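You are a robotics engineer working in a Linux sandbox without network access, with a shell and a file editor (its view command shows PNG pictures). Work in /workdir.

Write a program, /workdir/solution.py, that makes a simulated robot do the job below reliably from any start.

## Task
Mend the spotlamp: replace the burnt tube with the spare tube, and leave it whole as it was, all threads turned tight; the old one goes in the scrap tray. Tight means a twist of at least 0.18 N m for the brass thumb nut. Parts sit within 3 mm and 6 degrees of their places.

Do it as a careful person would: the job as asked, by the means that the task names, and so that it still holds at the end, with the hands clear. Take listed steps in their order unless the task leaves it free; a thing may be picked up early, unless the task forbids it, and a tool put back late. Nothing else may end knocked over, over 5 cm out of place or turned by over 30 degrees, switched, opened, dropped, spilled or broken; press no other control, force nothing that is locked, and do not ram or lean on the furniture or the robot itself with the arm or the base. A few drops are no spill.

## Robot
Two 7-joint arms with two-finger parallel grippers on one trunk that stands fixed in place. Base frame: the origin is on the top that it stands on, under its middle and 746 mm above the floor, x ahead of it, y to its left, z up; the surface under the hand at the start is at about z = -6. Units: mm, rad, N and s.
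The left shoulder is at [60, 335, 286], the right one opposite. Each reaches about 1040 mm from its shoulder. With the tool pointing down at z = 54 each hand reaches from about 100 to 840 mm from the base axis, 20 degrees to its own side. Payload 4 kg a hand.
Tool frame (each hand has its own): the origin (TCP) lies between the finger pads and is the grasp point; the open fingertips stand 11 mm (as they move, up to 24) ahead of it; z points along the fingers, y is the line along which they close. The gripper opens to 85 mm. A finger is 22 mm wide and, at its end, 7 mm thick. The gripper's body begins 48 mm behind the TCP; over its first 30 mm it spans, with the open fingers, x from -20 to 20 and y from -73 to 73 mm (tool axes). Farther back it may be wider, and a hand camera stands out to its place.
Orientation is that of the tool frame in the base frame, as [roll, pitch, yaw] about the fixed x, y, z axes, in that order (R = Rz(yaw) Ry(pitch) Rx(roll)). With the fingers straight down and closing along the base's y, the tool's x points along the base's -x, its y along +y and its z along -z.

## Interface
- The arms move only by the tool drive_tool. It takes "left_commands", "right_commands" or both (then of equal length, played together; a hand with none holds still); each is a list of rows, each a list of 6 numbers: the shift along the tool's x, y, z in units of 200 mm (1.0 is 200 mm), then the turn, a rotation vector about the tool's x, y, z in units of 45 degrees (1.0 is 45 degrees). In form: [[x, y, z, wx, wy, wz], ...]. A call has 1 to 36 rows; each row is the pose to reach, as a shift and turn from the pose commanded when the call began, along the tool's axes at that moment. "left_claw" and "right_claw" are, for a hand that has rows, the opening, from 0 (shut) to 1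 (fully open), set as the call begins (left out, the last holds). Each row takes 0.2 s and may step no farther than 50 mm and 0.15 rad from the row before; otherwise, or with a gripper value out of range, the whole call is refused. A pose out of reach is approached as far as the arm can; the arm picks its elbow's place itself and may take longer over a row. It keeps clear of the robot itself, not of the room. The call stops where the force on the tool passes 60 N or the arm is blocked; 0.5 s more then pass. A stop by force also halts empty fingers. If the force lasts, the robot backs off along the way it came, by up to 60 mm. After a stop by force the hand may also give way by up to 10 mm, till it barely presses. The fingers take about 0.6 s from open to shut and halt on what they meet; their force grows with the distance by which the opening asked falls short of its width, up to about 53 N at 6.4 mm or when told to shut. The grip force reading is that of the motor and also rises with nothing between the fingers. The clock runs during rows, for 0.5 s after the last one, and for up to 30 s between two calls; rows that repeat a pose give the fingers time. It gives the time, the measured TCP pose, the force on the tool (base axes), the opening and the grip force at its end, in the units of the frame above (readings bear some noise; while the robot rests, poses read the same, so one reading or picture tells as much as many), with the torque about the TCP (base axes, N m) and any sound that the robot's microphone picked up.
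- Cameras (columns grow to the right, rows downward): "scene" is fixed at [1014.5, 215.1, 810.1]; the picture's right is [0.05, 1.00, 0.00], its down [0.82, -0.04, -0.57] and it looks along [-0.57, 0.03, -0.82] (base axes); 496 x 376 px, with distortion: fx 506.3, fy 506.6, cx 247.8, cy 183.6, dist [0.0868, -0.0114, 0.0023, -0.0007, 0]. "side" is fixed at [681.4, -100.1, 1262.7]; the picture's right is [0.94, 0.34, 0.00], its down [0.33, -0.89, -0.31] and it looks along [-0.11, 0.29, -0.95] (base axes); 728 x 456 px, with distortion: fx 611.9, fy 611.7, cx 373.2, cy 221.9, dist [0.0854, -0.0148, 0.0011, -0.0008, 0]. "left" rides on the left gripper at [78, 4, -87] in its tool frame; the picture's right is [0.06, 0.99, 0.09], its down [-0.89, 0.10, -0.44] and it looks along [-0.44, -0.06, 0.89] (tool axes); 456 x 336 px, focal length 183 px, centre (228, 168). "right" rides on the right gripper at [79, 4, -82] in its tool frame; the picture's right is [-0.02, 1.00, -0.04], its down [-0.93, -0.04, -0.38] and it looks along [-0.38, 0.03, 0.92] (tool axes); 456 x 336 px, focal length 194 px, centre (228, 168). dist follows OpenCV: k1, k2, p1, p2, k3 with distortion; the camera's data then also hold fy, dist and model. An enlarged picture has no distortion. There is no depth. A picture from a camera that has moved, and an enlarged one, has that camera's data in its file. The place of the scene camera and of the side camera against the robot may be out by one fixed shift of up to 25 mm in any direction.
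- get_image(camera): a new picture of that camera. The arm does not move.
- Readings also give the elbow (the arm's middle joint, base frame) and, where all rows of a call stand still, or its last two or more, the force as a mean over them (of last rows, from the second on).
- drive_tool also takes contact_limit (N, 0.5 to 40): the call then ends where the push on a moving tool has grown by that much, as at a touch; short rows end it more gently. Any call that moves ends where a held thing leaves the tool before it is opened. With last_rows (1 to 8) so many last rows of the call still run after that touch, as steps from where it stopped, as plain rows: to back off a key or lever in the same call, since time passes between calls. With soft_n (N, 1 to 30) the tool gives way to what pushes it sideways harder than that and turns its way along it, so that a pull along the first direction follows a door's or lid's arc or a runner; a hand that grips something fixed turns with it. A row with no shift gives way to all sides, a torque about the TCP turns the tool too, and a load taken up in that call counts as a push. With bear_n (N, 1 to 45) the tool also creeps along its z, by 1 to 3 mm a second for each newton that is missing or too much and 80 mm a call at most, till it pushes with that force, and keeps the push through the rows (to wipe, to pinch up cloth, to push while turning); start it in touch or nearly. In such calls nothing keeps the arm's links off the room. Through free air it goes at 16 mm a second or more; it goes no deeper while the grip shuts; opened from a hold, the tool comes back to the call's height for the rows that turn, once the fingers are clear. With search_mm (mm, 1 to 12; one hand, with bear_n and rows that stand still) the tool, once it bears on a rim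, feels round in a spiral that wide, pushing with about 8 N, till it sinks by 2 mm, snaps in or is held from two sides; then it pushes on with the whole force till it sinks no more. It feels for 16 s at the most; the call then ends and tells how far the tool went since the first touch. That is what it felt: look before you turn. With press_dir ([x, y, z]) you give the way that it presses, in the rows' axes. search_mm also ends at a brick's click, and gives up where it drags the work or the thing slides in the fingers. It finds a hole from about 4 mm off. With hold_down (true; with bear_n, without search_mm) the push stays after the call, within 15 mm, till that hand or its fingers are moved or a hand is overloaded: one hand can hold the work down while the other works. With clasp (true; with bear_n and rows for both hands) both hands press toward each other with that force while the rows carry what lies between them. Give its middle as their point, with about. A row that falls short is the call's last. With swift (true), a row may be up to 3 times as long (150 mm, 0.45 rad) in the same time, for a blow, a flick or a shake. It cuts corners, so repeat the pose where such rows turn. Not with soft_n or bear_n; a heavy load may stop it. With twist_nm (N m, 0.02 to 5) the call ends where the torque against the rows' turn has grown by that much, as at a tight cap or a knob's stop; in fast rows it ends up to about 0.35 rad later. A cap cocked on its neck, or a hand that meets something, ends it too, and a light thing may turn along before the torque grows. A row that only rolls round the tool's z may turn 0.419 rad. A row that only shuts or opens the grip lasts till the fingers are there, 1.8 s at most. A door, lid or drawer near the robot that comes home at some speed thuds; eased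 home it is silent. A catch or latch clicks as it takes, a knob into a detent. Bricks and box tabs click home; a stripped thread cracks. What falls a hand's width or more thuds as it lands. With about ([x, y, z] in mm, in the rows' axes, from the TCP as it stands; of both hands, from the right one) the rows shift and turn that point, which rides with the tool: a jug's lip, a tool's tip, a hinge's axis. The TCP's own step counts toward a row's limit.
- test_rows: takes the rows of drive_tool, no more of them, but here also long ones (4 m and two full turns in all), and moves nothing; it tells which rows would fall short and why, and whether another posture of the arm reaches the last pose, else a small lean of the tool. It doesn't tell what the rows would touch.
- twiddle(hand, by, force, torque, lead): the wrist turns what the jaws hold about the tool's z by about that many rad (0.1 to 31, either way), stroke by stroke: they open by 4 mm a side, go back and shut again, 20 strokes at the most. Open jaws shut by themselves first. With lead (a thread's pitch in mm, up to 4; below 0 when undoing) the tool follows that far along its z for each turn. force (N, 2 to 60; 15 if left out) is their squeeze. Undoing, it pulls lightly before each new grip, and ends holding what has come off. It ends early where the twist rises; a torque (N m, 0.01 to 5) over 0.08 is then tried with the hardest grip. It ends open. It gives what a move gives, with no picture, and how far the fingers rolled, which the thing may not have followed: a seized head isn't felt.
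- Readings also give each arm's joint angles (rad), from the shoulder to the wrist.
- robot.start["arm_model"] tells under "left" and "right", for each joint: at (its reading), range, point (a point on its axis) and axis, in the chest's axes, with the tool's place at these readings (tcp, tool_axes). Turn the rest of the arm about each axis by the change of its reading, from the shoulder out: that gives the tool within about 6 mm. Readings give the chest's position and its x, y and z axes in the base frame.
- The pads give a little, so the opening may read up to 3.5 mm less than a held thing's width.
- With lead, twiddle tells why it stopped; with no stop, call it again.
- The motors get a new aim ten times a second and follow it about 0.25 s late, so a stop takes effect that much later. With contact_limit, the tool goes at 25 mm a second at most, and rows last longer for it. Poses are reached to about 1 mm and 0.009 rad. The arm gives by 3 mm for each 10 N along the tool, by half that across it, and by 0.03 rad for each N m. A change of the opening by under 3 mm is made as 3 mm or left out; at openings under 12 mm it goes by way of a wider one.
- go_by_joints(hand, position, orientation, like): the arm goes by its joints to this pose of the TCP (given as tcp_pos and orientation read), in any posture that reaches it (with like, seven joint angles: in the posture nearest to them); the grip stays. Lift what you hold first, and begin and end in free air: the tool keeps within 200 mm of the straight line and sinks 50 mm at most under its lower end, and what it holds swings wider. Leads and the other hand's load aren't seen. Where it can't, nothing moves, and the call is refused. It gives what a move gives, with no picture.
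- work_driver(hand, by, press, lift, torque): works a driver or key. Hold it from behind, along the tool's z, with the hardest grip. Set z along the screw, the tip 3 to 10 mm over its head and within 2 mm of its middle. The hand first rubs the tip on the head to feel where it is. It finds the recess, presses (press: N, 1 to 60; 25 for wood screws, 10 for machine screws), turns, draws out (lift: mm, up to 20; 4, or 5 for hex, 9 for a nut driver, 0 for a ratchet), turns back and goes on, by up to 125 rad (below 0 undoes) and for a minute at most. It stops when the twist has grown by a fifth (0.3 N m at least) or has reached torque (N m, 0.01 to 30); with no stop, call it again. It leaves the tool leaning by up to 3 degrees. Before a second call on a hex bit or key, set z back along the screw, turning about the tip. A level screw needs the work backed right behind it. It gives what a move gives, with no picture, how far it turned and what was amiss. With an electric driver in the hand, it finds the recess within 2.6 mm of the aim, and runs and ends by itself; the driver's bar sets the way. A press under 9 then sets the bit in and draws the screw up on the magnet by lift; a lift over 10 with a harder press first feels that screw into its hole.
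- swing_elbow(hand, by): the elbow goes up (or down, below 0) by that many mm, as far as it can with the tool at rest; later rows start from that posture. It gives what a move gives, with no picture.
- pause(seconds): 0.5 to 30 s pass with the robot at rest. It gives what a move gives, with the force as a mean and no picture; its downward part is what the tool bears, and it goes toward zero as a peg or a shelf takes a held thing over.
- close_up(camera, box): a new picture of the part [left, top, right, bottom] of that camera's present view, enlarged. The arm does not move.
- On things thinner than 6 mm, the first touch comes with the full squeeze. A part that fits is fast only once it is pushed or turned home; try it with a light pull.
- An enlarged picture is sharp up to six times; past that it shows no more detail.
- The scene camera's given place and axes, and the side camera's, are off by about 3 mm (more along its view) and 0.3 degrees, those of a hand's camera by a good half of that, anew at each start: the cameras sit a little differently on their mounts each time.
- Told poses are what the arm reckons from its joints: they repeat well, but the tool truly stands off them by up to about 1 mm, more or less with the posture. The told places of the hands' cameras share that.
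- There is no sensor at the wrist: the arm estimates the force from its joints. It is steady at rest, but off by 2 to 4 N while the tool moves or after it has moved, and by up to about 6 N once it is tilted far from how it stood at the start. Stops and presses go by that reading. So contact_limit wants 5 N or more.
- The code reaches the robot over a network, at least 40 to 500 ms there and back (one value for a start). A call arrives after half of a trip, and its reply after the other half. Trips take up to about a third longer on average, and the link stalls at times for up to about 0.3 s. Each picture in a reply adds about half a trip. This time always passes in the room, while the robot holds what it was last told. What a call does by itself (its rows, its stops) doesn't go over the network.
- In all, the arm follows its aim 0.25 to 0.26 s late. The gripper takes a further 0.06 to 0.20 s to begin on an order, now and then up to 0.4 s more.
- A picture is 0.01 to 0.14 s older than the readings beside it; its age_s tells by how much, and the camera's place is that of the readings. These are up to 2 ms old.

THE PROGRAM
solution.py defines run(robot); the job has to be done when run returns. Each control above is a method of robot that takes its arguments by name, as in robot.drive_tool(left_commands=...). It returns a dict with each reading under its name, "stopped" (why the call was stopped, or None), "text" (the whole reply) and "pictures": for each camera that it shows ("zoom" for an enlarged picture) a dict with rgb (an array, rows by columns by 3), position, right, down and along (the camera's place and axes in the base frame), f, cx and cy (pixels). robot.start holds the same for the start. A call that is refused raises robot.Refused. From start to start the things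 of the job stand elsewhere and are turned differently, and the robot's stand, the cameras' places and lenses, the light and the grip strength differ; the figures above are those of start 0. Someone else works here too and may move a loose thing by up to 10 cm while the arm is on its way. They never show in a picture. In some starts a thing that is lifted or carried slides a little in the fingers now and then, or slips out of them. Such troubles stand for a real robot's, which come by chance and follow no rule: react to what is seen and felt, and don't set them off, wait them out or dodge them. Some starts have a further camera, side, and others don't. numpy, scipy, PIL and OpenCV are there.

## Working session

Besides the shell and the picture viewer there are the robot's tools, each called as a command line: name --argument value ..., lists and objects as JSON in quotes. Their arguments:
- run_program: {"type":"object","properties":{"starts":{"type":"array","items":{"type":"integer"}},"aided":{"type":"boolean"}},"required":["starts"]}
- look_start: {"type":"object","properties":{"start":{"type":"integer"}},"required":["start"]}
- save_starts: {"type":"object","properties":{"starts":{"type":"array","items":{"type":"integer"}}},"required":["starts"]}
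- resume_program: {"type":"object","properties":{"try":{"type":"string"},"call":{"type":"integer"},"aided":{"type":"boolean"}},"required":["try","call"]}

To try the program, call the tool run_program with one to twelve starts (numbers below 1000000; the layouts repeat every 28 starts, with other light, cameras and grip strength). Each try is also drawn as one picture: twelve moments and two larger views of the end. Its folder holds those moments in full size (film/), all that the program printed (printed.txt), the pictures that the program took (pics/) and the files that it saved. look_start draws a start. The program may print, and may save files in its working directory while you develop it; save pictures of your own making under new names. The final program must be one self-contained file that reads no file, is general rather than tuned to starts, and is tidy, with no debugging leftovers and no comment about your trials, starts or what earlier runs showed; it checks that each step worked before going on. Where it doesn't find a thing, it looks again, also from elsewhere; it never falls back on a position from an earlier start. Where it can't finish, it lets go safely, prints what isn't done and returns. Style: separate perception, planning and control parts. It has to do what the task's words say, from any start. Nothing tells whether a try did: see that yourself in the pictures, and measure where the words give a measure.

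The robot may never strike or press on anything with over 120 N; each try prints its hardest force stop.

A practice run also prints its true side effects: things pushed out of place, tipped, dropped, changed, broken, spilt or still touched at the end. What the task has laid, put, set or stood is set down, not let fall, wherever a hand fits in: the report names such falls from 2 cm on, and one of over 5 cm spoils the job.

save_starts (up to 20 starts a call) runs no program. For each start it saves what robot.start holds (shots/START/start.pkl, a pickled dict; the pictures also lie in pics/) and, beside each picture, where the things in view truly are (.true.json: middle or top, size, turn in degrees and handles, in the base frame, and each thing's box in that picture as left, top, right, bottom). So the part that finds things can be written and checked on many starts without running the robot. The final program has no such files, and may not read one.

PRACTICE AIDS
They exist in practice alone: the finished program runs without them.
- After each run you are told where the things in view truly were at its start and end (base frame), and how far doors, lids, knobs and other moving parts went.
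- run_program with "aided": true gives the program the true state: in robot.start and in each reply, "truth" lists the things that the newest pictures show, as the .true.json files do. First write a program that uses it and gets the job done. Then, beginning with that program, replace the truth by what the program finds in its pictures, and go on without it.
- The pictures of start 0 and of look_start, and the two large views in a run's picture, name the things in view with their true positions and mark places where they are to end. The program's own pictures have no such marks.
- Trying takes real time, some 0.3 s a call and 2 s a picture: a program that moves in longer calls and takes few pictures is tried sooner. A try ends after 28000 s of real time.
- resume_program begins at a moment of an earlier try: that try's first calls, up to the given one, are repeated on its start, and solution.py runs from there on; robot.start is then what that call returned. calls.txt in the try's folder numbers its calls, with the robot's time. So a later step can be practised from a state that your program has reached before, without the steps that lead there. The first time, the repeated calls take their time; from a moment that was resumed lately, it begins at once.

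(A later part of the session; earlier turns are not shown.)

```bash
cd /workdir && cat src/h_job.py
```

```text
# ======================================================================================
# Control: getting to know the place
# ======================================================================================

HIGH = 370.   # a height of the TCP from which the hand clears all that stands on the table
MOUNT_PLAY = (2, 2, 6, 0.004, 0.004, 0.004)


def rise(hand):
    hand.travel(Pose(at_height(hand.pose.p, max(HIGH, hand.pose.p[2])), hand.pose.R))
    if hand.contorted:
        hand.straighten()


def park(hand):
    """Take an arm out of the other one's way."""
    rest = SHOULDERS[hand.side] * (1, 1.5, 1) + (230, 0, 130)
    rise(hand)
    hand.travel(Pose(rest, tool_axes(azimuth(hand.side, rest) + 2 * np.sign(hand.wrist))))


def lamp_guesses(robot, hands, pictures):
    """Where the lamp may be: by the pictures at hand, then with the arms aside, then from the hands."""
    def guesses(views):
        return [pose for pose in guess_lamps(views) if pose.p[0] > 200 and norm(pose.p) < 900][:2]

    yield from guesses([View(picture) for picture in pictures.values()])
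    for hand in hands.values():
        park(hand)
    fixed = [camera for camera in robot.start["pictures"] if camera not in hands]
    yield from guesses([View(robot.get_image(camera=camera)["pictures"][camera]) for camera in fixed])
    for hand, share in product(hands.values(), (1., 0.2)):
        point = vec(520, share * SHOULDERS[hand.side][1], 0)
        take_over(hands, hand.side).travel(hand.viewpoint(point, 460, azimuth(hand.side, point)))
        yield from guesses([hand.look_wide()])


def take_over(hands, side):
    """Get one hand ready high over the table, with the other one parked."""
    for hand in hands.values():
        if hand.side != side:
            park(hand)
    rise(hands[side])
    return hands[side]


def sight_lamp(robot, hands, pictures):
    """Find the lamp; returns the hand that is to do the job, a first fit and the view that gave it."""
    for guess in lamp_guesses(robot, hands, pictures):
        hand = take_over(hands, choose_side(guess))
        top = guess((0, 0, NUT_SEAT))
        hand.travel(hand.viewpoint(top, 360, azimuth(hand.side, top) + np.copysign(2.2, hand.wrist)))
        view = hand.look(top, 150)
        fit = fit_shut_lamp(guess, view)
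        trace("sight", guess.p, fit.pose.p, fit.scale, fit.support)  # DEV
        if fit.support > 0.55:
            return hand, fit, view
    raise Trouble("the lamp is not to be found")


def look_round(hand, top):
    """Pairs of pictures all round the lamp, and of the table between the lamp and the robot."""
    way, near, pairs = np.sign(hand.wrist), at_height(0.55 * top, top[2]), [hand.look_in_depth()]
    for point, angle in ((near, 0.8), (top + 110 * towards(azimuth(hand.side, top)), 0.), (near, -0.8), (top, -2.2)):
        hand.travel(hand.viewpoint(point, 370, azimuth(hand.side, point) + way * angle))
        pairs.append(hand.look_in_depth())
    return pairs


def calibrate(hand, bench, fit, views):
    """Look at the lamp from four sides; from that, its pose and size and the error of the hand's camera."""
    top, way = fit.pose((0, 0, NUT_SEAT * fit.scale)), np.sign(hand.wrist)
    out = azimuth(hand.side, top)
    views = views + [hand.look(top, 120)]
    rise(hand)
    for angle, lean in ((2.3, way * towards(out)), (0.78, towards(out - np.pi / 2)),
                        (-0.78, -way * towards(out)), (-2.3, np.zeros(3))):
        poses = [hand.viewpoint(top, 175, out + way * angle, size * lean) for size in (0.3, 0., -0.3)]
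        hand.travel(max(poses, key=lambda pose: min(bench.clearance(pose), 30)))
        views += [hand.look(fit.pose((GRILLE.corners(*span) + GRILLE.seat * UP) * fit.scale), 8)
                  for span in ((-1, -0.3), (0.3, 1))]
    for reach in (7, 3):
        fit = fit_shape(SHUT_LAMP, fit.pose, fit.scale, views, (15, 15, 15, FIXED, FIXED, 0.2), reach,
                        stretch=0.05, mount_play=MOUNT_PLAY)
    trace("lamp", SHUT_LAMP, fit.pose, fit, 1, views); trace(fit.scale, views[0].mount)  # DEV
    if fit.support < 0.72:
        raise Trouble("the pictures of the lamp do not agree")
    hand.mount = views[0].mount
    return fit


# ======================================================================================
# Control: finding, taking and putting parts
# ======================================================================================

@dataclass(eq=False)
class Part:
    name: str
    kind: Kind
    fitted: bool = False      # whether it sits in the lamp
    seat: tuple = (0., 0.)    # where it belongs there
    raised: float = 0.        # how far a nut stands over that on its thread
    pose: Pose = None         # where it was last seen or left
    aside: Pose = None        # its place on the table while the lamp is open


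class Fitter:
    """The working hand's skills. Each checks its outcome and raises Trouble where that is amiss."""

    def __init__(self, hand, bench, lamp, parts):
        self.hand, self.bench, self.lamp, self.scale, self.parts = hand, bench, lamp, bench.scale, parts
        self.table = lamp.p[2]
        self.busy = None   # the part that is being handled, till it lies where it should
        self.held = None   # its pose in the tool's frame, while the fingers have it

    def seat_of(self, part, z=None):
        z = part.kind.seat + part.raised if z is None else z
        return Pose(self.lamp(vec(*part.seat, z) * self.scale), self.lamp.R)

    def set_lamp(self, pose):
        """Take the lamp to stand level on the table under this pose."""
        self.lamp = level(at_height(pose.p, self.table), pose.yaw)

    def holds(self, kind):
        return abs(self.hand.opening - kind.width * self.scale) < 2.4 and self.hand.reading("grasp_force") > 5

    def balls(self):
        """Balls in the tool's frame that cover the hand and what it holds."""
        if self.held is None:
            return np.vstack([HAND_BALLS, OPEN_FINGER_BALLS])
        kind = self.busy.kind
        rim = np.vstack([kind.corners(-share, share) for share in (1, 0.33)]) * (1, 1, 0) * self.scale
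        return np.vstack([HAND_BALLS, np.c_[self.held(rim), np.full(len(rim), kind.rest)]])

    def fly(self, target, opening=None):
        """Go to a pose over and round what stands on the table."""
        hand, stride = self.hand, 45 if self.held is None else 30
        if hand.contorted and (self.held is None or abs(hand.shoulder) > 2.9):
            rise(hand)
        path = self.bench.route(hand.wrist, hand.pose, target, self.balls(), self.lamp, stride)
        gap = min(self.bench.clearance(pose, self.balls()) for pose in path); gap < 20 and trace("GAP", gap)  # DEV
        hand.follow(path, opening)

    # ---- looking

    def go_over(self, point, distance, headings=(), slant=0.25):
        """Put the camera over a point, at one of the headings if any are given. False if there is no room."""
        hand, bench, balls = self.hand, self.bench, self.balls()

        def cost(pose):
            too_low = max(bench.safe_height(pose, balls, self.lamp) - 12 - pose.p[2], 0)
            return bench.awkwardness(pose) + norm(pose.p - point) + 300 * norm(pose.R[:2, 2]) + 30 * too_low

        headings = headings or azimuth(hand.side, point) + np.arange(-2, 2.1, 0.5)
        tool = min((hand.viewpoint(point, distance + extra, heading, slant=slant)
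                    for heading, extra in product(headings, (0, 25, 50, 80, 120))), key=cost)
        if bench.clearance(tool) < 0:
            return False
        self.fly(tool, WIDE_OPEN if self.held is None else None)
        return True

    def pictures_of(self, kind, pose):
        spans = [(-1, 1)] if kind.round or kind is TRAY else [(-1, -0.2), (0.2, 1)]
        views = [self.hand.look(pose(kind.corners(*span) * self.scale)) for span in spans]
        if self.held is not None:
            load = self.busy.kind
            size = vec(*load.half, load.rest) * self.scale + 1.5
            for view in views:
                view.covers.append((self.hand.pose * self.held, [(-size, size + load.top * self.scale * UP)]))
        return views

    def guesses(self, part):
        """Where a part may be: where it was, then wherever pictures from farther and farther off show one."""
        kind, hand = part.kind, self.hand
        out = azimuth(hand.side, self.lamp.p)
        feet = [self.table + (kind.seat if part.fitted else kind.rest) * self.scale]
        outlooks = [(self.lamp.p + 210 * towards(out + angle), 430, both_ways(out + angle), 380)
                    for angle in (0, 1, -1)]
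        outlooks.append((0.55 * self.lamp.p, 430, (), 380))
        if part.pose is not None:
            yield part.pose.unrolled()
            outlooks = [(part.pose.p, 270, (), 150), (part.pose.p, 400, both_ways(out + 1.5), 300)] + outlooks
            if part is self.busy and self.bench.by_lamp(self.lamp, 100, part.pose.p):
                feet += [self.table + z * self.scale for z in (kind.seat, kind.seat + 14)]
        twins = [other.pose for other in self.parts if other is not part and other.kind is kind and other.pose]
        for centre, distance, headings, radius in outlooks:
            if self.go_over(centre, distance, headings):
                view = hand.look_wide()
                for foot in feet:
                    places = guess_places(kind, self.scale, view, foot, centre, radius)
                    yield from [pose for pose in places if all(apart(pose.p, twin.p) > 15 for twin in twins)][:2]

    def locate(self, part, headings=()):
        """Measure where a part lies now; returns the pictures that show it."""
        kind = part.kind
        slant = max((kind.half[0] * self.scale + 10) / 175 - self.hand.foresight, 0.25)
        for guess, aside in zip(self.guesses(part), cycle((0., 0.3, 0.15))):   # from changing angles, against glare
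            outlook = (150, headings, aside) if kind.round else (175, headings or both_ways(guess.yaw), slant + aside)
            if self.go_over(guess((0, 0, kind.top * self.scale)), *outlook):
                views = self.pictures_of(kind, guess)
                pose = recognise(kind, guess, self.scale, views)
                if pose is not None:
                    part.pose = pose.facing((part.pose or pose).R[:, 0])
                    return views
        raise Trouble(f"the {part.name} is not to be found")

    def locate_lamp(self, topmost, by_studs, headings):
        """Measure the lamp by its topmost part and, where they are bare, more closely by its studs."""
        topmost.pose = self.seat_of(topmost)
        views = self.locate(topmost, headings)
        self.set_lamp(topmost.pose)
        if by_studs:
            self.lamp = self.measure_studs((-STUD_X, STUD_X)) or self.lamp
        for part in self.parts:
            if part.fitted and part is not topmost:
                part.pose = self.seat_of(part)
        return views

    def measure_studs(self, ends):
        """The lamp's pose by the tops of one stud or both, if they show where they should."""
        views = [self.hand.look(self.lamp(vec(x, 0, STUD_TOP) * self.scale)) for x in ends]
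        play = (3, 3, 0.1, FIXED, FIXED, 0.03 if len(ends) > 1 else FIXED)
        fit = max((fit_shape(STUDS, self.lamp.shifted(offset), self.scale, views, play, 1.)
                   for offset in product((0, -1.2, 1.2), (0, -1.2, 1.2), (0,))), key=lambda f: f.snugness)
        trace("studs", STUDS, self.lamp, fit, fit.snugness, views)  # DEV
        return fit.pose if fit.snugness > 0.35 else None

    def check_hold(self):
        """See how the part lies in the fingers now."""
        hand, kind = self.hand, self.busy.kind
        if not self.holds(kind):
            raise Trouble(f"the {self.busy.name} has left the fingers")
        guess, tips = hand.pose * self.held, hand.pose((0, 0, 18))
        facing, pivot = guess.facing(hand.pose.R[:, 0]), guess.inverse()(tips)
        views = [hand.look(facing(kind.corners(*span) * self.scale), 14)
                 for span in ([(-1, 1)] if kind.round else [(-1, 0.2), (0.5, 1)])]
        pose = recognise(kind, guess, self.scale, views, kind.slack, pivot, tries=250)
        if pose is None:
            raise Trouble(f"the {self.busy.name} does not show in the fingers as it should")
        trace("held", (hand.pose.inverse() * pose).p - self.held.p, np.degrees(turn_of(hand.pose.R.T @ pose.R @ self.held.R.T)))  # DEV
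        self.held = hand.pose.inverse() * pose

    # ---- taking and putting

    def reach_for(self, part, tool):
        """Bring the open fingers round a part, with a last look that it still lies there."""
        hand, kind = self.hand, part.kind
        gap = (3 if part.fitted else TUBE_GAP) if kind.tubular else 7
        way = tool.R[:, 2]
        self.fly(tool.shifted(-32 * way), kind.width * self.scale + 2 * gap)
        hand.trim(tool.shifted(-32 * way), [(0, 0, 20)], 0.7, 4)
        seen = recognise(kind, part.pose, self.scale, self.pictures_of(kind, part.pose), (4, 4, 0.3) + (FIXED,) * 3, least=0.5)
        if seen is None or apart(seen.p, part.pose.p) > 3:
            raise Trouble(f"the {part.name} is no longer where it was")
        if self.press_on(tool, way, 0.) > 3.5:
            raise Trouble(f"the fingers met something on their way to the {part.name}")
        hand.trim(tool.shifted(way * min((hand.pose.p - tool.p) @ way, 0)), [(0, 0, 20)], 0.5, 6)

    def press_on(self, tool, way, beyond, stride=4.):
        """Go toward a pose, and a little beyond it, till the tool bears. Returns how far short it ends."""
        hand, short = self.hand, (tool.p - self.hand.pose.p) @ way
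        for _ in range(4):
            slow = min(short + beyond, 2 * beyond)
            hand.slide(way, [(short + beyond - slow, stride), (slow, 1.)])
            before, short = short, (tool.p - hand.pose.p) @ way
            if self.held is not None and not self.holds(self.busy.kind):
                raise Trouble(f"the {self.busy.name} has left the fingers")
            if short < 2 or before - short < 1.5:
                break
            stride = 1.5
        trace("short", short, (hand.pose.p - tool.p)[:2])  # DEV
        return short

    def drag(self, target):
        """Slide the lamp over the table by the part that lies between the open fingers."""
        hand, opening = self.hand, self.hand.opening
        step, in_hand = hand.pose.inverse() * target, hand.pose.inverse() * self.lamp
        hand.set_fingers(0)
        hand.drive([step.part_way(share) for share in np.linspace(0, 1, 24)], contact_limit=25)
        self.set_lamp(hand.pose * in_hand)
        hand.set_fingers(opening)
        self.back_off()

    def grip_for(self, part, goal):
        return self.bench.choose_grip(part.kind, part.pose, goal, self.lamp)

    def take(self, part, grip):
        """Pick a part up and lift it clear of the studs."""
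        hand, kind = self.hand, part.kind
        self.reach_for(part, part.pose * grip)
        hand.set_fingers(kind.width * self.scale - 4 if kind.tubular else 0)
< truncated lines 292-485 >
...n_table], lamp, obstacles)):
            part.aside = place
        trace("aside", [(p.aside.p[:2].round(), round(np.degrees(p.aside.yaw))) for p in on_table], "tall", bench.tall.n)  # DEV

    def grasp_nut(self, nut):
        """Bring the open fingers round a nut on its stud; if the arm barely reaches it, draw the lamp nearer."""
        fitter, hand = self.fitter, self.fitter.hand
        self.place_lamp()
        for _ in range(5):
            fitter.locate(nut)
            if apart(nut.pose.p, fitter.seat_of(nut).p) > 5:
                raise Trouble("the lamp has been moved")
            tool = level(nut.pose.p, hand.heading) * grip_on(NUT, fitter.scale, 0.)
            fitter.reach_for(nut, tool)
            excess = stretch_to(hand.side, tool.shifted(12 * UP)) - EASY_REACH
            if excess < 10:
                return
            fitter.drag(hand.pose.shifted(-min(excess, 30) * towards(azimuth(hand.side, tool.p))))
            self.locate_lamp()
            self.place = fitter.lamp
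        raise Trouble(f"the {nut.name} is out of reach")

    def stand_over(self, nut, least_rise=0.):
        """Set the open hand upright round a nut on its stud, with its wrist clear of the stops."""
        fitter, hand = self.fitter, self.fitter.hand
        lowest = (fitter.seat_of(nut, NUT_SEAT) * grip_on(NUT, fitter.scale, 0.)).p[2]
        point = at_height(nut.pose.p, np.clip(hand.pose.p[2], lowest + least_rise, lowest + THREAD + 2))
        upright = Pose(point, tool_axes(hand.heading + np.clip(hand.wrist, -2.2, 2.2) - hand.wrist))
        hand.travel(upright)
        hand.trim(upright, [(0, 0, 20), (0, 0, -40)], 0.6, 5)

    def spin_nut(self, nut, by, twist):
        """Turn a nut by finger strokes. Returns whether they met that twist, and how far they turned."""
        fitter = self.fitter
        self.stand_over(nut)
        ended, rolled = fitter.hand.twiddle(by, twist)
        nut.raised = np.clip(nut.raised - rolled * PITCH / (2 * np.pi), 0, THREAD + 2)
        if "nothing" in ended or "left the" in ended:
            fitter.busy, nut.fitted = nut, False
            raise Trouble(f"the {nut.name} has left the fingers")
        if apart(fitter.hand.pose.p, nut.pose.p) > 4.5:   # the strokes give way sideways, and a light lamp goes along
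            fitter.set_lamp(fitter.lamp.shifted(fitter.hand.pose.p - nut.pose.p))
            nut.pose = fitter.seat_of(nut)
        return "torque asked for" in ended, rolled

    def try_nut(self, nut, way, twist, turns):
        """Try a nut by short turns: does it hold against that twist, drag the lamp along, or give?"""
        self.watch_lamp(nut)
        for _ in range(turns):
            if self.spin_nut(nut, 0.15 * way, twist)[0]:
                return "holds"
            if self.lamp_follows(nut):
                self.bearing = max(self.bearing, 10)
                return "drags"
        return "gives"

    def lamp_follows(self, nut):
        return abs(self.watch_lamp(nut) or 0.) > 0.045

    def run_nut(self, nut, way):
        """Spin a free nut along its thread. Returns whether it came to where it turns no further."""
        gone = 0.
        for _ in range(24):
            met, rolled = self.spin_nut(nut, 16. * way, self.running_twist)
            gone += abs(rolled)
            if self.fitter.holds(NUT) or gone > 80:
                break
            stuck = met and abs(rolled) < 0.15
            if met and way < 0 and (self.lamp_follows(nut) or stuck and nut.raised > 2.5):
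                return True
            if stuck:
                if self.try_nut(nut, way, SEATED_TWIST, 3) != "gives":
                    return True
                self.running_twist = min(self.running_twist + 0.01, 0.08)
        return False

    def watch_lamp(self, nut):
        """From the hand round a nut, see how far the lamp has turned about its stud. None if it does not show."""
        fitter, hand = self.fitter, self.fitter.hand
        seat, stud, views = fitter.seat_of(self.grille), vec(*nut.seat, 0) * fitter.scale, [hand.look()]

        def best(starts, reach):
            fits = (fit_shape(GRILLE.shape, start, fitter.scale, views, (4, 4, 1, 0.01, 0.01, 0.1), reach, stud)
                    for start in starts)
            return max(fits, key=lambda f: f.support + f.snugness - apart(f.pose(stud), hand.pose.p) / 120)

        fit = best([seat.turned(angle * UP, seat(stud)) for angle in np.linspace(-0.5, 0.5, 21)], 5.)
        fit = best([fit.pose.shifted(offset) for offset in product((0, -5, 5), (0, -5, 5), (0,))], 2.5)
        trace("watch", GRILLE, seat, fit, fit.snugness, views)  # DEV
        if fit.support < 0.56:
            return None
        fitter.set_lamp(fit.pose)
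        nut.pose = fitter.seat_of(nut)
        return wrap(fit.pose.yaw - seat.yaw)

    def wrench_nut(self, nut, way):
        """Give a seated nut a hard turn, bearing down as much as the lamp needs to stay put. Returns how far it got."""
        hand, turned, slid, slip = self.fitter.hand, 0., 0., 0.
        self.stand_over(nut, 3.)
        hand.set_fingers(0)
        while turned < HARD_TURN and slid < 0.2:
            if self.bearing and (slip > 0.04 or not turned):
                hand.drive([STILL] * 6, bear_n=self.bearing)
                self.watch_lamp(nut)
            hand.roll(0.1 * way, 0.03)
            slip = abs(self.watch_lamp(nut) or 0.)
            turned, slid = turned + 0.1 - slip, slid + slip
            if slip > 0.04:
                self.bearing = min(self.bearing + 7, 26)
        hand.ease()
        trace("wrench", turned, slid, self.bearing)  # DEV
        return turned

    def measure_rise(self, nut):
        """Leave a nut on its stud and see, from aslant and from above, how far it stands over the grille."""
        fitter = self.fitter
        fitter.back_off()
        nut.pose = fitter.seat_of(nut)
        views = fitter.pictures_of(NUT, nut.pose) + fitter.locate(nut)
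        pose = recognise(NUT, nut.pose, fitter.scale, views, (3, 3, 4) + (FIXED,) * 3, least=0.6) or nut.pose
        nut.raised = np.clip(pose.p[2] - fitter.seat_of(nut, NUT_SEAT).p[2], 0, THREAD + 2)
        trace("raised", nut.raised)  # DEV

    def free_nut(self, nut):
        """A nut that was let go at the very end of its thread binds; a turn in and out in one grip frees it."""
        hand = self.fitter.hand
        hand.travel(Pose(hand.pose.p, tool_axes(hand.heading - hand.wrist - 1.2)))
        hand.set_fingers(0)
        self.watch_lamp(nut)
        for by in [0.4] * 3 + [-0.4] * 11:
            hand.roll(by)
            slid = self.watch_lamp(nut)
            if slid is None or abs(slid) > 0.12 or abs(hand.twist) > MOST_TWIST:
                return hand.set_fingers(hand.opening + 10)

    def undo_nut(self, nut):
        fitter = self.fitter
        if not nut.fitted:
            return
        self.grasp_nut(nut)
        for _ in range(7):
            if fitter.holds(NUT) or not self.run_nut(nut, -1):
                break
            if nut.raised < 2.5:
                self.wrench_nut(nut, -1)
            else:
                self.free_nut(nut)
        if not fitter.holds(NUT):
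            self.measure_rise(nut)
            raise Trouble(f"the {nut.name} did not come off")
        fitter.lift(nut, grip_on(NUT, fitter.scale, 0.).inverse())
        seat = fitter.seat_of(self.grille)
        grille = recognise(GRILLE, seat, fitter.scale, fitter.pictures_of(GRILLE, seat))
        if grille is not None and grille(vec(*nut.seat, 0))[2] > seat.p[2] + 5 and grille.tilt > 0.025:
            fitter.put_down_here()
            fitter.busy, nut.fitted = None, True
            raise Trouble(f"the lamp comes up with the {nut.name}")
        fitter.lay_aside()

    def lift_off(self, plate):
        fitter = self.fitter
        if plate.fitted:
            if plate is self.retainer:   # it goes on top of the grille, which saves room
                fitter.locate(self.grille)
                under = self.grille.pose
                plate.aside = level(at_height(under.p, fitter.table + GRILLE.top * fitter.scale), under.yaw)
            if plate is self.grille:
                self.place_lamp()
            else:
                self.locate_lamp()
            fitter.take(plate, fitter.grip_for(plate, plate.aside or fitter.seat_of(plate)))
            fitter.lay_aside()

    def scrap_burnt(self):
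        fitter, burnt, tray = self.fitter, self.burnt, self.tray

        def bed():
            return level(at_height(tray.pose.p, fitter.table + (TRAY_FLOOR + TUBE_RADIUS) * fitter.scale), tray.pose.yaw)

        if burnt.fitted:
            views = self.locate_lamp()
            seat = burnt_seat(fitter.lamp, fitter.scale, views)
            if seat is None:
                raise Trouble("none of the tubes looks burnt")
            burnt.seat = self.spare.seat = (0., seat)
            burnt.pose = fitter.seat_of(burnt)
        else:
            fitter.locate(burnt)
        fitter.take(burnt, fitter.grip_for(burnt, bed()))
        fitter.locate(tray)
        if not fitter.set_down(bed()):
            raise Trouble("something is in the way in the scrap tray")
        burnt.pose = bed()
        fitter.locate(burnt)
        fitter.locate(tray)
        ends = bed().inverse()(burnt.pose(BURNT.corners() * fitter.scale)) / fitter.scale
        if (np.abs(ends) > (TRAY_X + 3, TRAY_Y + 3, 11)).any():
            raise Trouble("the burnt tube does not lie in the scrap tray")
        fitter.busy = None

    def lower_into(self, tool, above, span):
        """From just over what it must pass, lower the held part till it bears. Returns how far short that is."""
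        fitter, hand = self.fitter, self.fitter.hand
        hand.travel(tool.shifted(above * UP), stride=5)
        hand.trim(tool.shifted(above * UP), fitter.held([(span, 0, 0), (-span, 0, 0)]), 0.4)
        return fitter.press_on(tool, -UP, 5., 2.)

    def check_seated(self, part):
        """Let go of a part that feels home, and see that it is."""
        fitter = self.fitter
        fitter.let_go(2.5 if part.kind.tubular else 6.)
        fitter.locate(part)
        ends = vec(part.kind.half[0], 0, 0) * [[1], [-1]] if part.kind.tubular else part.kind.corners()
        off = norm(part.pose.facing(fitter.lamp.R[:, 0])(ends) - fitter.seat_of(part)(ends), axis=1).max()
        trace("off", off)  # DEV
        if off > 2.8:
            raise Trouble(f"the {part.name} lies {off:.0f} mm off its seat")
        fitter.busy, part.fitted = None, True

    def fit_spare(self):
        fitter, spare = self.fitter, self.spare
        fitter.locate(spare)
        fitter.take(spare, fitter.grip_for(spare, fitter.seat_of(spare)))
        self.locate_lamp()
        above = (BLOCK_TOP - SEAT_Z + TUBE_RADIUS) * fitter.scale + 2
        for nudge in (0., -0.7, 0.7):
            fitter.bring_over(fitter.seat_of(spare), above + 40)
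            views = fitter.pictures_of(HOUSING, fitter.lamp)
            lamp = recognise(HOUSING, fitter.lamp, fitter.scale, views, least=0.55)
            if lamp is None:
                raise Trouble("the lamp has been moved")
            fitter.lamp = lamp
            goal = fitter.seat_of(spare).shifted(nudge * lamp.R[:, 0])
            if self.lower_into(fitter.bench.choose_put(SPARE, fitter.held, goal, lamp)[0], above, TUBE_HALF) < 2.5:
                return self.check_seated(spare)
            fitter.lift(spare, fitter.held)
        raise Trouble("the spare tube does not go into its seat")

    def put_back(self, plate):
        """Lower a plate over the studs. They are measured with the hand turned as it will be, so its errors cancel."""
        fitter = self.fitter
        fitter.locate(plate)
        grip = fitter.grip_for(plate, fitter.seat_of(plate))
        self.locate_lamp([(fitter.seat_of(plate) * grip).yaw])
        goal, above = fitter.seat_of(plate), (STUD_TOP - plate.kind.seat) * fitter.scale + 2.5
        fitter.take(plate, grip)
        for nudge in (0 * EY, EY, -EY, EX, -EX):
            tool = fitter.bring_over(goal.shifted(1.3 * goal.R @ nudge), above + 24)
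            if abs(self.lower_into(tool, above, STUD_X)) < 2.5:
                return self.check_seated(plate)
            fitter.lift(plate, fitter.held)
        raise Trouble(f"the {plate.name} does not go onto the studs")

    def start_nut(self, nut):
        """Set a nut on its stud, so far that the threads meet."""
        fitter, hand = self.fitter, self.fitter.hand
        self.place_lamp()
        nut.pose = level(at_height(nut.pose.p, fitter.table), 0.)
        fitter.locate(nut)
        fitter.take(nut, fitter.grip_for(nut, fitter.seat_of(nut)))
        for slant in (0., 0.2, 0., 0.35):
            fitter.go_over(fitter.seat_of(nut, STUD_TOP).p, 150, slant=slant)
            lamp = fitter.measure_studs(nut.seat[:1])
            if lamp is None:
                self.locate_lamp()
                continue
            fitter.lamp = lamp
            tool = fitter.bring_over(fitter.seat_of(nut, STUD_TOP - NUT_PILOT), NUT_PILOT + 26)
            if NUT_PILOT - 2 < self.lower_into(tool, NUT_PILOT + 2.5, 0.) < NUT_PILOT + 4:
                hand.drive([STILL] * 2, bear_n=8, search_mm=3)
            short = hand.pose.p[2] - tool.p[2]
            if fitter.holds(NUT) and -2.5 < short <= NUT_PILOT - 2:
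                nut.fitted, nut.raised, nut.pose = True, THREAD + min(short, 1), hand.pose * fitter.held
                fitter.busy = fitter.held = None
                return hand.ease()
            fitter.lift(nut, fitter.held)
        raise Trouble(f"the {nut.name} does not go onto its stud")

    def tighten_nut(self, nut):
        """Tighten a seated nut to the most that the pads will pass on, or by a hard turn if the lamp would follow."""
        for twist, turns in zip(TIGHT_TWISTS, (4, 2, 3)):
            outcome = "drags" if self.bearing else self.try_nut(nut, 1, twist, turns)
            if outcome != "gives":
                return outcome == "holds" or self.wrench_nut(nut, 1) > HARD_TURN / 2 or self.bearing > 20
        return False

    def do_up_nut(self, nut):
        """Screw a nut down from the start of its thread, tighten it and see that it lies on the grille."""
        if nut.raised > 2.5:
            self.undo_nut(nut)
        if nut.fitted:
            self.grasp_nut(nut)
        else:
            self.start_nut(nut)
        tight = self.run_nut(nut, 1) and nut.raised < 2.5 and self.tighten_nut(nut)
        self.measure_rise(nut)
        if not tight or nut.raised > 3.5:
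            raise Trouble(f"the {nut.name} did not come tight on the grille")

    def leave_lamp(self):
        self.place = self.home
        self.place_lamp(5.)


def run(robot):
    job = Job(robot)
    steps = job.steps()
    while steps and job.persist(*steps[0][1:]):
        steps.pop(0)
    job.withdraw()
    print("Not done: " + "; ".join(step[0] for step in steps) + "." if steps else "The spotlamp is mended.")
```

```bash
cd /workdir && cat dev/x_drop.py; grep -n -i "DROP\|SETBACK\|== step" runs/038_start75/log.txt | cut -c1-200; cat runs/038_start75/printed.txt | tail -12 | cut -c1-200
```

```text
_lift = Fitter.lift; _DONE = set(); _RNG = []
def _dlift(self, part, held):
    key = (part.name, part.fitted)
    _lift(self, part, held)
    if not _RNG: _RNG.append(np.random.default_rng(int(abs(sum(self.hand.robot.start['left_tcp_pos'])) * 10 + self.scale * 1e4)))
    if key not in _DONE:
        _DONE.add(key)
        if _RNG[0].random() < (0.5 if part.kind.tubular else 0.3 if part.kind is NUT else 0.2):
            h = _RNG[0].uniform(1, 35); trace('DROP', key, h); print('DROP', key, round(h))
            self.hand.travel(self.hand.pose.shifted(h * UP))
            self.hand.drive([Pose(-UP * z, np.eye(3)) for z in (3, 10, 25)], self.hand.opening + 9)
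            self.hand.set_fingers(0)
            raise Trouble('x')
Fitter.lift = _dlift
1:== step 0 survey [] call 0
41:== step 1 undo_nut ['far thumb nut'] call 69
101:== step 2 undo_nut ['near thumb nut'] call 131
162:  * DROP ('near thumb nut', True) 17.719
166:  * SETBACK x
175:== step 2 undo_nut ['near thumb nut'] call 205
176:== step 3 lift_off ['safety grille'] call 205
194:== step 4 lift_off ['filter screen'] call 222
211:== step 5 lift_off ['tube retainer'] call 238
222:  * DROP ('tube retainer', True) 19.100
226:  * SETBACK x
256:== step 5 lift_off ['tube retainer'] call 280
257:== step 6 scrap_burnt [] call 280
280:== step 7 fit_spare [] call 303
291:  * DROP ('spare tube', False) 12.832
295:  * SETBACK x
300:== step 7 fit_spare [] call 322
330:== step 8 put_back ['tube retainer'] call 353
359:== step 9 put_back ['filter screen'] call 383
368:  * SETBACK the filter screen is no longer where it was
371:== step 9 put_back ['filter screen'] call 397
387:  * DROP ('filter screen', False) 22.374
391:  * SETBACK x
396:== step 9 put_back ['filter screen'] call 427
429:== step 10 put_back ['safety grille'] call 461
457:== step 11 do_up_nut ['far thumb nut'] call 490
533:== step 12 do_up_nut ['near thumb nut'] call 563
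566:  * SETBACK the near thumb nut is not to be found
569:== step 12 do_up_nut ['near thumb nut'] call 616
602:  * SETBACK the near thumb nut is not to be found
605:== step 12 do_up_nut ['near thumb nut'] call 669
615:  * SETBACK the hand has met something
619:== step 12 do_up_nut ['near thumb nut'] call 685
629:  * SETBACK stopped in row 8 (left hand): the force on the tool passed its limit at 67 N (the readings are from after the stop); the commanded pose is now the measured one
632:== step 12 do_up_nut ['near thumb nut'] call 700
642:  * SETBACK the hand has met something
Setback: x.
DROP ('spare tube', False) 13
Setback: x.
Setback: the filter screen is no longer where it was.
DROP ('filter screen', False) 22
Setback: x.
Setback: the near thumb nut is not to be found.
Setback: the near thumb nut is not to be found.
Setback: the hand has met something.
Setback: stopped in row 8 (left hand): the force on the tool passed its limit at 67 N (the readings are from after the stop); the commanded pose is now the measured one.
Setback: the hand has met something.
Not done: screw the near thumb nut tight; leave the lamp where it stood.
```

```bash
cd /workdir && sed -n 285,490p src/h_job.py
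```

```text
        return self.bench.choose_grip(part.kind, part.pose, goal, self.lamp)

    def take(self, part, grip):
        """Pick a part up and lift it clear of the studs."""
        hand, kind = self.hand, part.kind
        self.reach_for(part, part.pose * grip)
        hand.set_fingers(kind.width * self.scale - 4 if kind.tubular else 0)
        if not self.holds(kind):
            raise Trouble(f"the fingers missed the {part.name}")
        self.lift(part, hand.pose.inverse() * part.pose)

    def lift(self, part, held):
        """Raise a part till it is free; if it hangs askew and binds, set it level again."""
        self.busy, self.held, part.fitted = part, held, False
        hand, start = self.hand, self.hand.pose * held
        on_studs = self.bench.by_lamp(self.lamp, 0, start.p) and not part.kind.tubular
        free = max(self.table + STUD_TOP * self.scale + 6, start.p[2] + 8) if on_studs else start.p[2] + 22
        for _ in range(4):
            stopped = hand.slide(UP, [(free - (hand.pose * self.held).p[2], 5)], 10)
            if self.holds(part.kind) and not stopped:
                return
            self.check_hold()
            hanging = hand.pose * self.held
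            if on_studs and hanging.tilt > 0.05:
                hand.travel(level(at_height(start.p, hanging.p[2]), start.yaw) * self.held.inverse(), stride=2)
        self.put_down_here()
        raise Trouble(f"the {part.name} sticks")

    def put_down_here(self):
        if not self.hand.slide(-UP, [(self.hand.pose.p[2] - self.table, 3)], 10):
            raise Trouble(f"the {self.busy.name} cannot be set down here")
        self.let_go()

    def bring_over(self, goal, height):
        """Carry the held part over its goal and see how it is held; returns the tool's pose at the goal."""
        kind = self.busy.kind
        self.fly(self.bench.choose_put(kind, self.held, goal, self.lamp)[0].shifted(height * UP))
        self.check_hold()
        return self.bench.choose_put(kind, self.held, goal, self.lamp)[0]

    def set_down(self, place):
        """Lower the held part onto a place and let go of it, unless something is in the way there."""
        tool = self.bring_over(place, 46)
        self.hand.travel(tool.shifted(36 * UP), stride=8)
        sag = 12 * abs(tool.R[2, 1])   # a tool that leans sideways lands on its lower finger, which sinks as it opens
        if self.press_on(tool, -UP, 7., 5.) > 7 + sag:
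            self.hand.travel(tool.shifted(46 * UP), stride=8)
            return False
        if sag > 1.5:
            self.hand.travel(self.hand.pose.shifted(sag * UP))
        self.let_go()
        return True

    def let_go(self, gap=6.):
        hand, part = self.hand, self.busy
        part.pose, self.held = hand.pose * self.held, None
        hand.set_fingers(part.kind.width * self.scale + 2 * gap)
        self.back_off()

    def back_off(self):
        self.hand.travel(self.hand.pose * Pose(-30 * UP, np.eye(3)), stride=10)

    def lay_aside(self):
        """Lay the held part at its place on the table, or at another if that one is taken."""
        part = self.busy
        others = [(other.kind, pose) for other in self.parts if other is not part
                  for pose in [other.aside if other.fitted else other.pose] if pose is not None]
        if part.aside is not None and self.bench.by_lamp(self.lamp, 20, part.aside(part.kind.corners())).any():
            part.aside = None
        for _ in range(3):
            part.aside = part.aside or self.bench.lay_out([part.kind], self.lamp, others)[0]
            if self.set_down(part.aside):
                self.busy = None
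                return
            others.append((NUT, part.aside))
            part.aside = None
        raise Trouble(f"there is no free place for the {part.name}")

    def recover(self):
        """After a mishap, get the hand empty and the part in hand, or astray on the lamp, onto the table."""
        hand, part = self.hand, self.busy
        if self.held is not None and self.holds(part.kind):
            self.lift(part, self.held)
            return self.lay_aside()
        if self.held is not None:
            lost, self.held = hand.pose * self.held, None
            ground = part.kind.seat if self.bench.by_lamp(self.lamp, 0, lost.p) else part.kind.rest
            part.pose = level(at_height(lost.p, self.table + ground * self.scale), lost.yaw)
        hand.set_fingers(hand.opening + 8)
        self.back_off()
        if part is not None:
            self.locate(part)
            if part.kind is NUT and norm(part.pose.p - self.seat_of(part).p) < 12:
                part.fitted, part.raised = True, THREAD
            elif part.pose.p[2] > self.table + 25:
                self.take(part, self.grip_for(part, part.aside or self.seat_of(part)))
                self.lay_aside()
        self.busy = None


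# ======================================================================================
# Control: the job
# ======================================================================================

TRIES = 5
SEATED_TWIST = 0.13      # N m: far more than a free nut takes
TIGHT_TWISTS = (0.32, 0.26, 0.21)
MOST_TWIST = 0.7
HARD_TURN = 0.36         # rad: from seated to well beyond tight
NUT_PILOT = 6.           # how far a nut drops onto its stud before the threads meet
THREAD = STUD_TOP - NUT_PILOT - NUT_SEAT


class Job:
    def __init__(self, robot):
        self.robot, self.fitter = robot, None
        self.home = self.place = None   # where the lamp stood at first, and where it is kept during the work
        self.hands = {side: Hand(robot, side) for side in SHOULDERS}
        self.pictures = robot.start["pictures"]
        self.running_twist = 0.045   # N m: where a spinning nut is stopped; too little to turn the lamp along
        self.bearing = 0             # N: the push on a nut that the lamp has needed to stay put in a hard turn
        self.nuts = [Part("far thumb nut", NUT, True, (STUD_X, 0)), Part("near thumb nut", NUT, True, (-STUD_X, 0))]
        self.grille, self.screen = Part("safety grille", GRILLE, True), Part("filter screen", SCREEN, True)
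        self.retainer = Part("tube retainer", RETAINER, True)
        self.plates = [self.grille, self.screen, self.retainer]
        self.housing, self.tray = Part("lamp housing", HOUSING, True), Part("scrap tray", TRAY)
        self.burnt, self.spare = Part("burnt tube", BURNT, True), Part("spare tube", SPARE)

    def steps(self):
        """What is to be done, in order, as (words, method, arguments)."""
        return [("find the lamp, the spare tube and the scrap tray", self.survey),
                *((f"take off the {nut.name}", self.undo_nut, nut) for nut in self.nuts),
                *((f"take off the {plate.name}", self.lift_off, plate) for plate in self.plates),
                ("put the burnt tube in the scrap tray", self.scrap_burnt),
                ("fit the spare tube", self.fit_spare),
                *((f"put back the {plate.name}", self.put_back, plate) for plate in self.plates[::-1]),
                *((f"screw the {nut.name} tight", self.do_up_nut, nut) for nut in self.nuts),
                ("leave the lamp where it stood", self.leave_lamp)]

    def persist(self, step, *arguments):
        """Do a step, with new tries after mishaps. Returns whether it got done."""
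        for attempt in range(TRIES):
            try:
                if attempt and self.fitter:
                    self.fitter.recover()
                step(*arguments)
                return True
            except (Trouble, self.robot.Refused) as trouble:
                print(f"Setback: {trouble}.")
                trace("SETBACK", trouble)  # DEV
        return False

    def withdraw(self):
        """Set down what the hand still holds, open it and take it clear of the work."""
        fitter = self.fitter
        if fitter is None:
            return
        hand = fitter.hand
        with suppress(Trouble, self.robot.Refused):
            if fitter.held is not None:
                fitter.lay_aside()
        with suppress(Trouble, self.robot.Refused):
            if fitter.held is not None:
                fitter.put_down_here()
            hand.set_fingers(hand.opening + 6)
            rise(hand)

    def locate_lamp(self, headings=()):
        topmost = next(part for part in self.plates + [self.housing] if part.fitted)
        by_studs = self.spare.fitted and not any(nut.fitted for nut in self.nuts)
        return self.fitter.locate_lamp(topmost, by_studs, headings)

    def place_lamp(self, tolerance=15.):
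        """Measure the shut lamp; where the work has shifted it, slide it back by the grille's handle."""
        fitter, grille, corners = self.fitter, self.grille, HOUSING.corners()
        for leeway in (0, 9, 25):
            self.locate_lamp()
            if norm(fitter.lamp(corners) - self.place(corners), axis=1).max() < tolerance + leeway:
                return
            way_back = self.place * fitter.lamp.inverse()
            trace("slide back", fitter.lamp.p - self.place.p, np.degrees(way_back.yaw))  # DEV
            fitter.reach_for(grille, grille.pose * fitter.grip_for(grille, way_back * grille.pose))
            fitter.drag(way_back * fitter.hand.pose)
        raise Trouble("the lamp does not slide back to its place")

    def survey(self):
        pictures, self.pictures, self.fitter = self.pictures, {}, None
        hand, fit, view = sight_lamp(self.robot, self.hands, pictures)
        pairs = look_round(hand, fit.pose((0, 0, NUT_SEAT)))
        hand.light = np.median([pair[0].light for pair in pairs])
        fit = calibrate(hand, Bench(hand.side, pairs, fit.pose, fit.scale), fit, [view])
        for view in sum(pairs, ()):
            view.remount(hand.mount)
        lamp = self.home = self.place = level(fit.pose.p, fit.pose.yaw).facing(fit.pose.p - SHOULDERS[hand.side])
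        bench = Bench(hand.side, pairs, lamp, fit.scale)
        self.fitter = Fitter(hand, bench, lamp, [*self.plates, *self.nuts, self.burnt, self.spare, self.tray])
        for part in (self.spare, self.tray):
            self.fitter.locate(part)
        obstacles = [(part.kind, part.pose) for part in (self.spare, self.tray)]
        on_table = [self.grille, self.screen, *self.nuts]
        for part, place in zip(on_table, bench.lay_out([part.kind for part in on_table], lamp, obstacles)):
            part.aside = place
        trace("aside", [(p.aside.p[:2].round(), round(np.degrees(p.aside.yaw))) for p in on_table], "tall", bench.tall.n)  # DEV

    def grasp_nut(self, nut):
        """Bring the open fingers round a nut on its stud; if the arm barely reaches it, draw the lamp nearer."""
```

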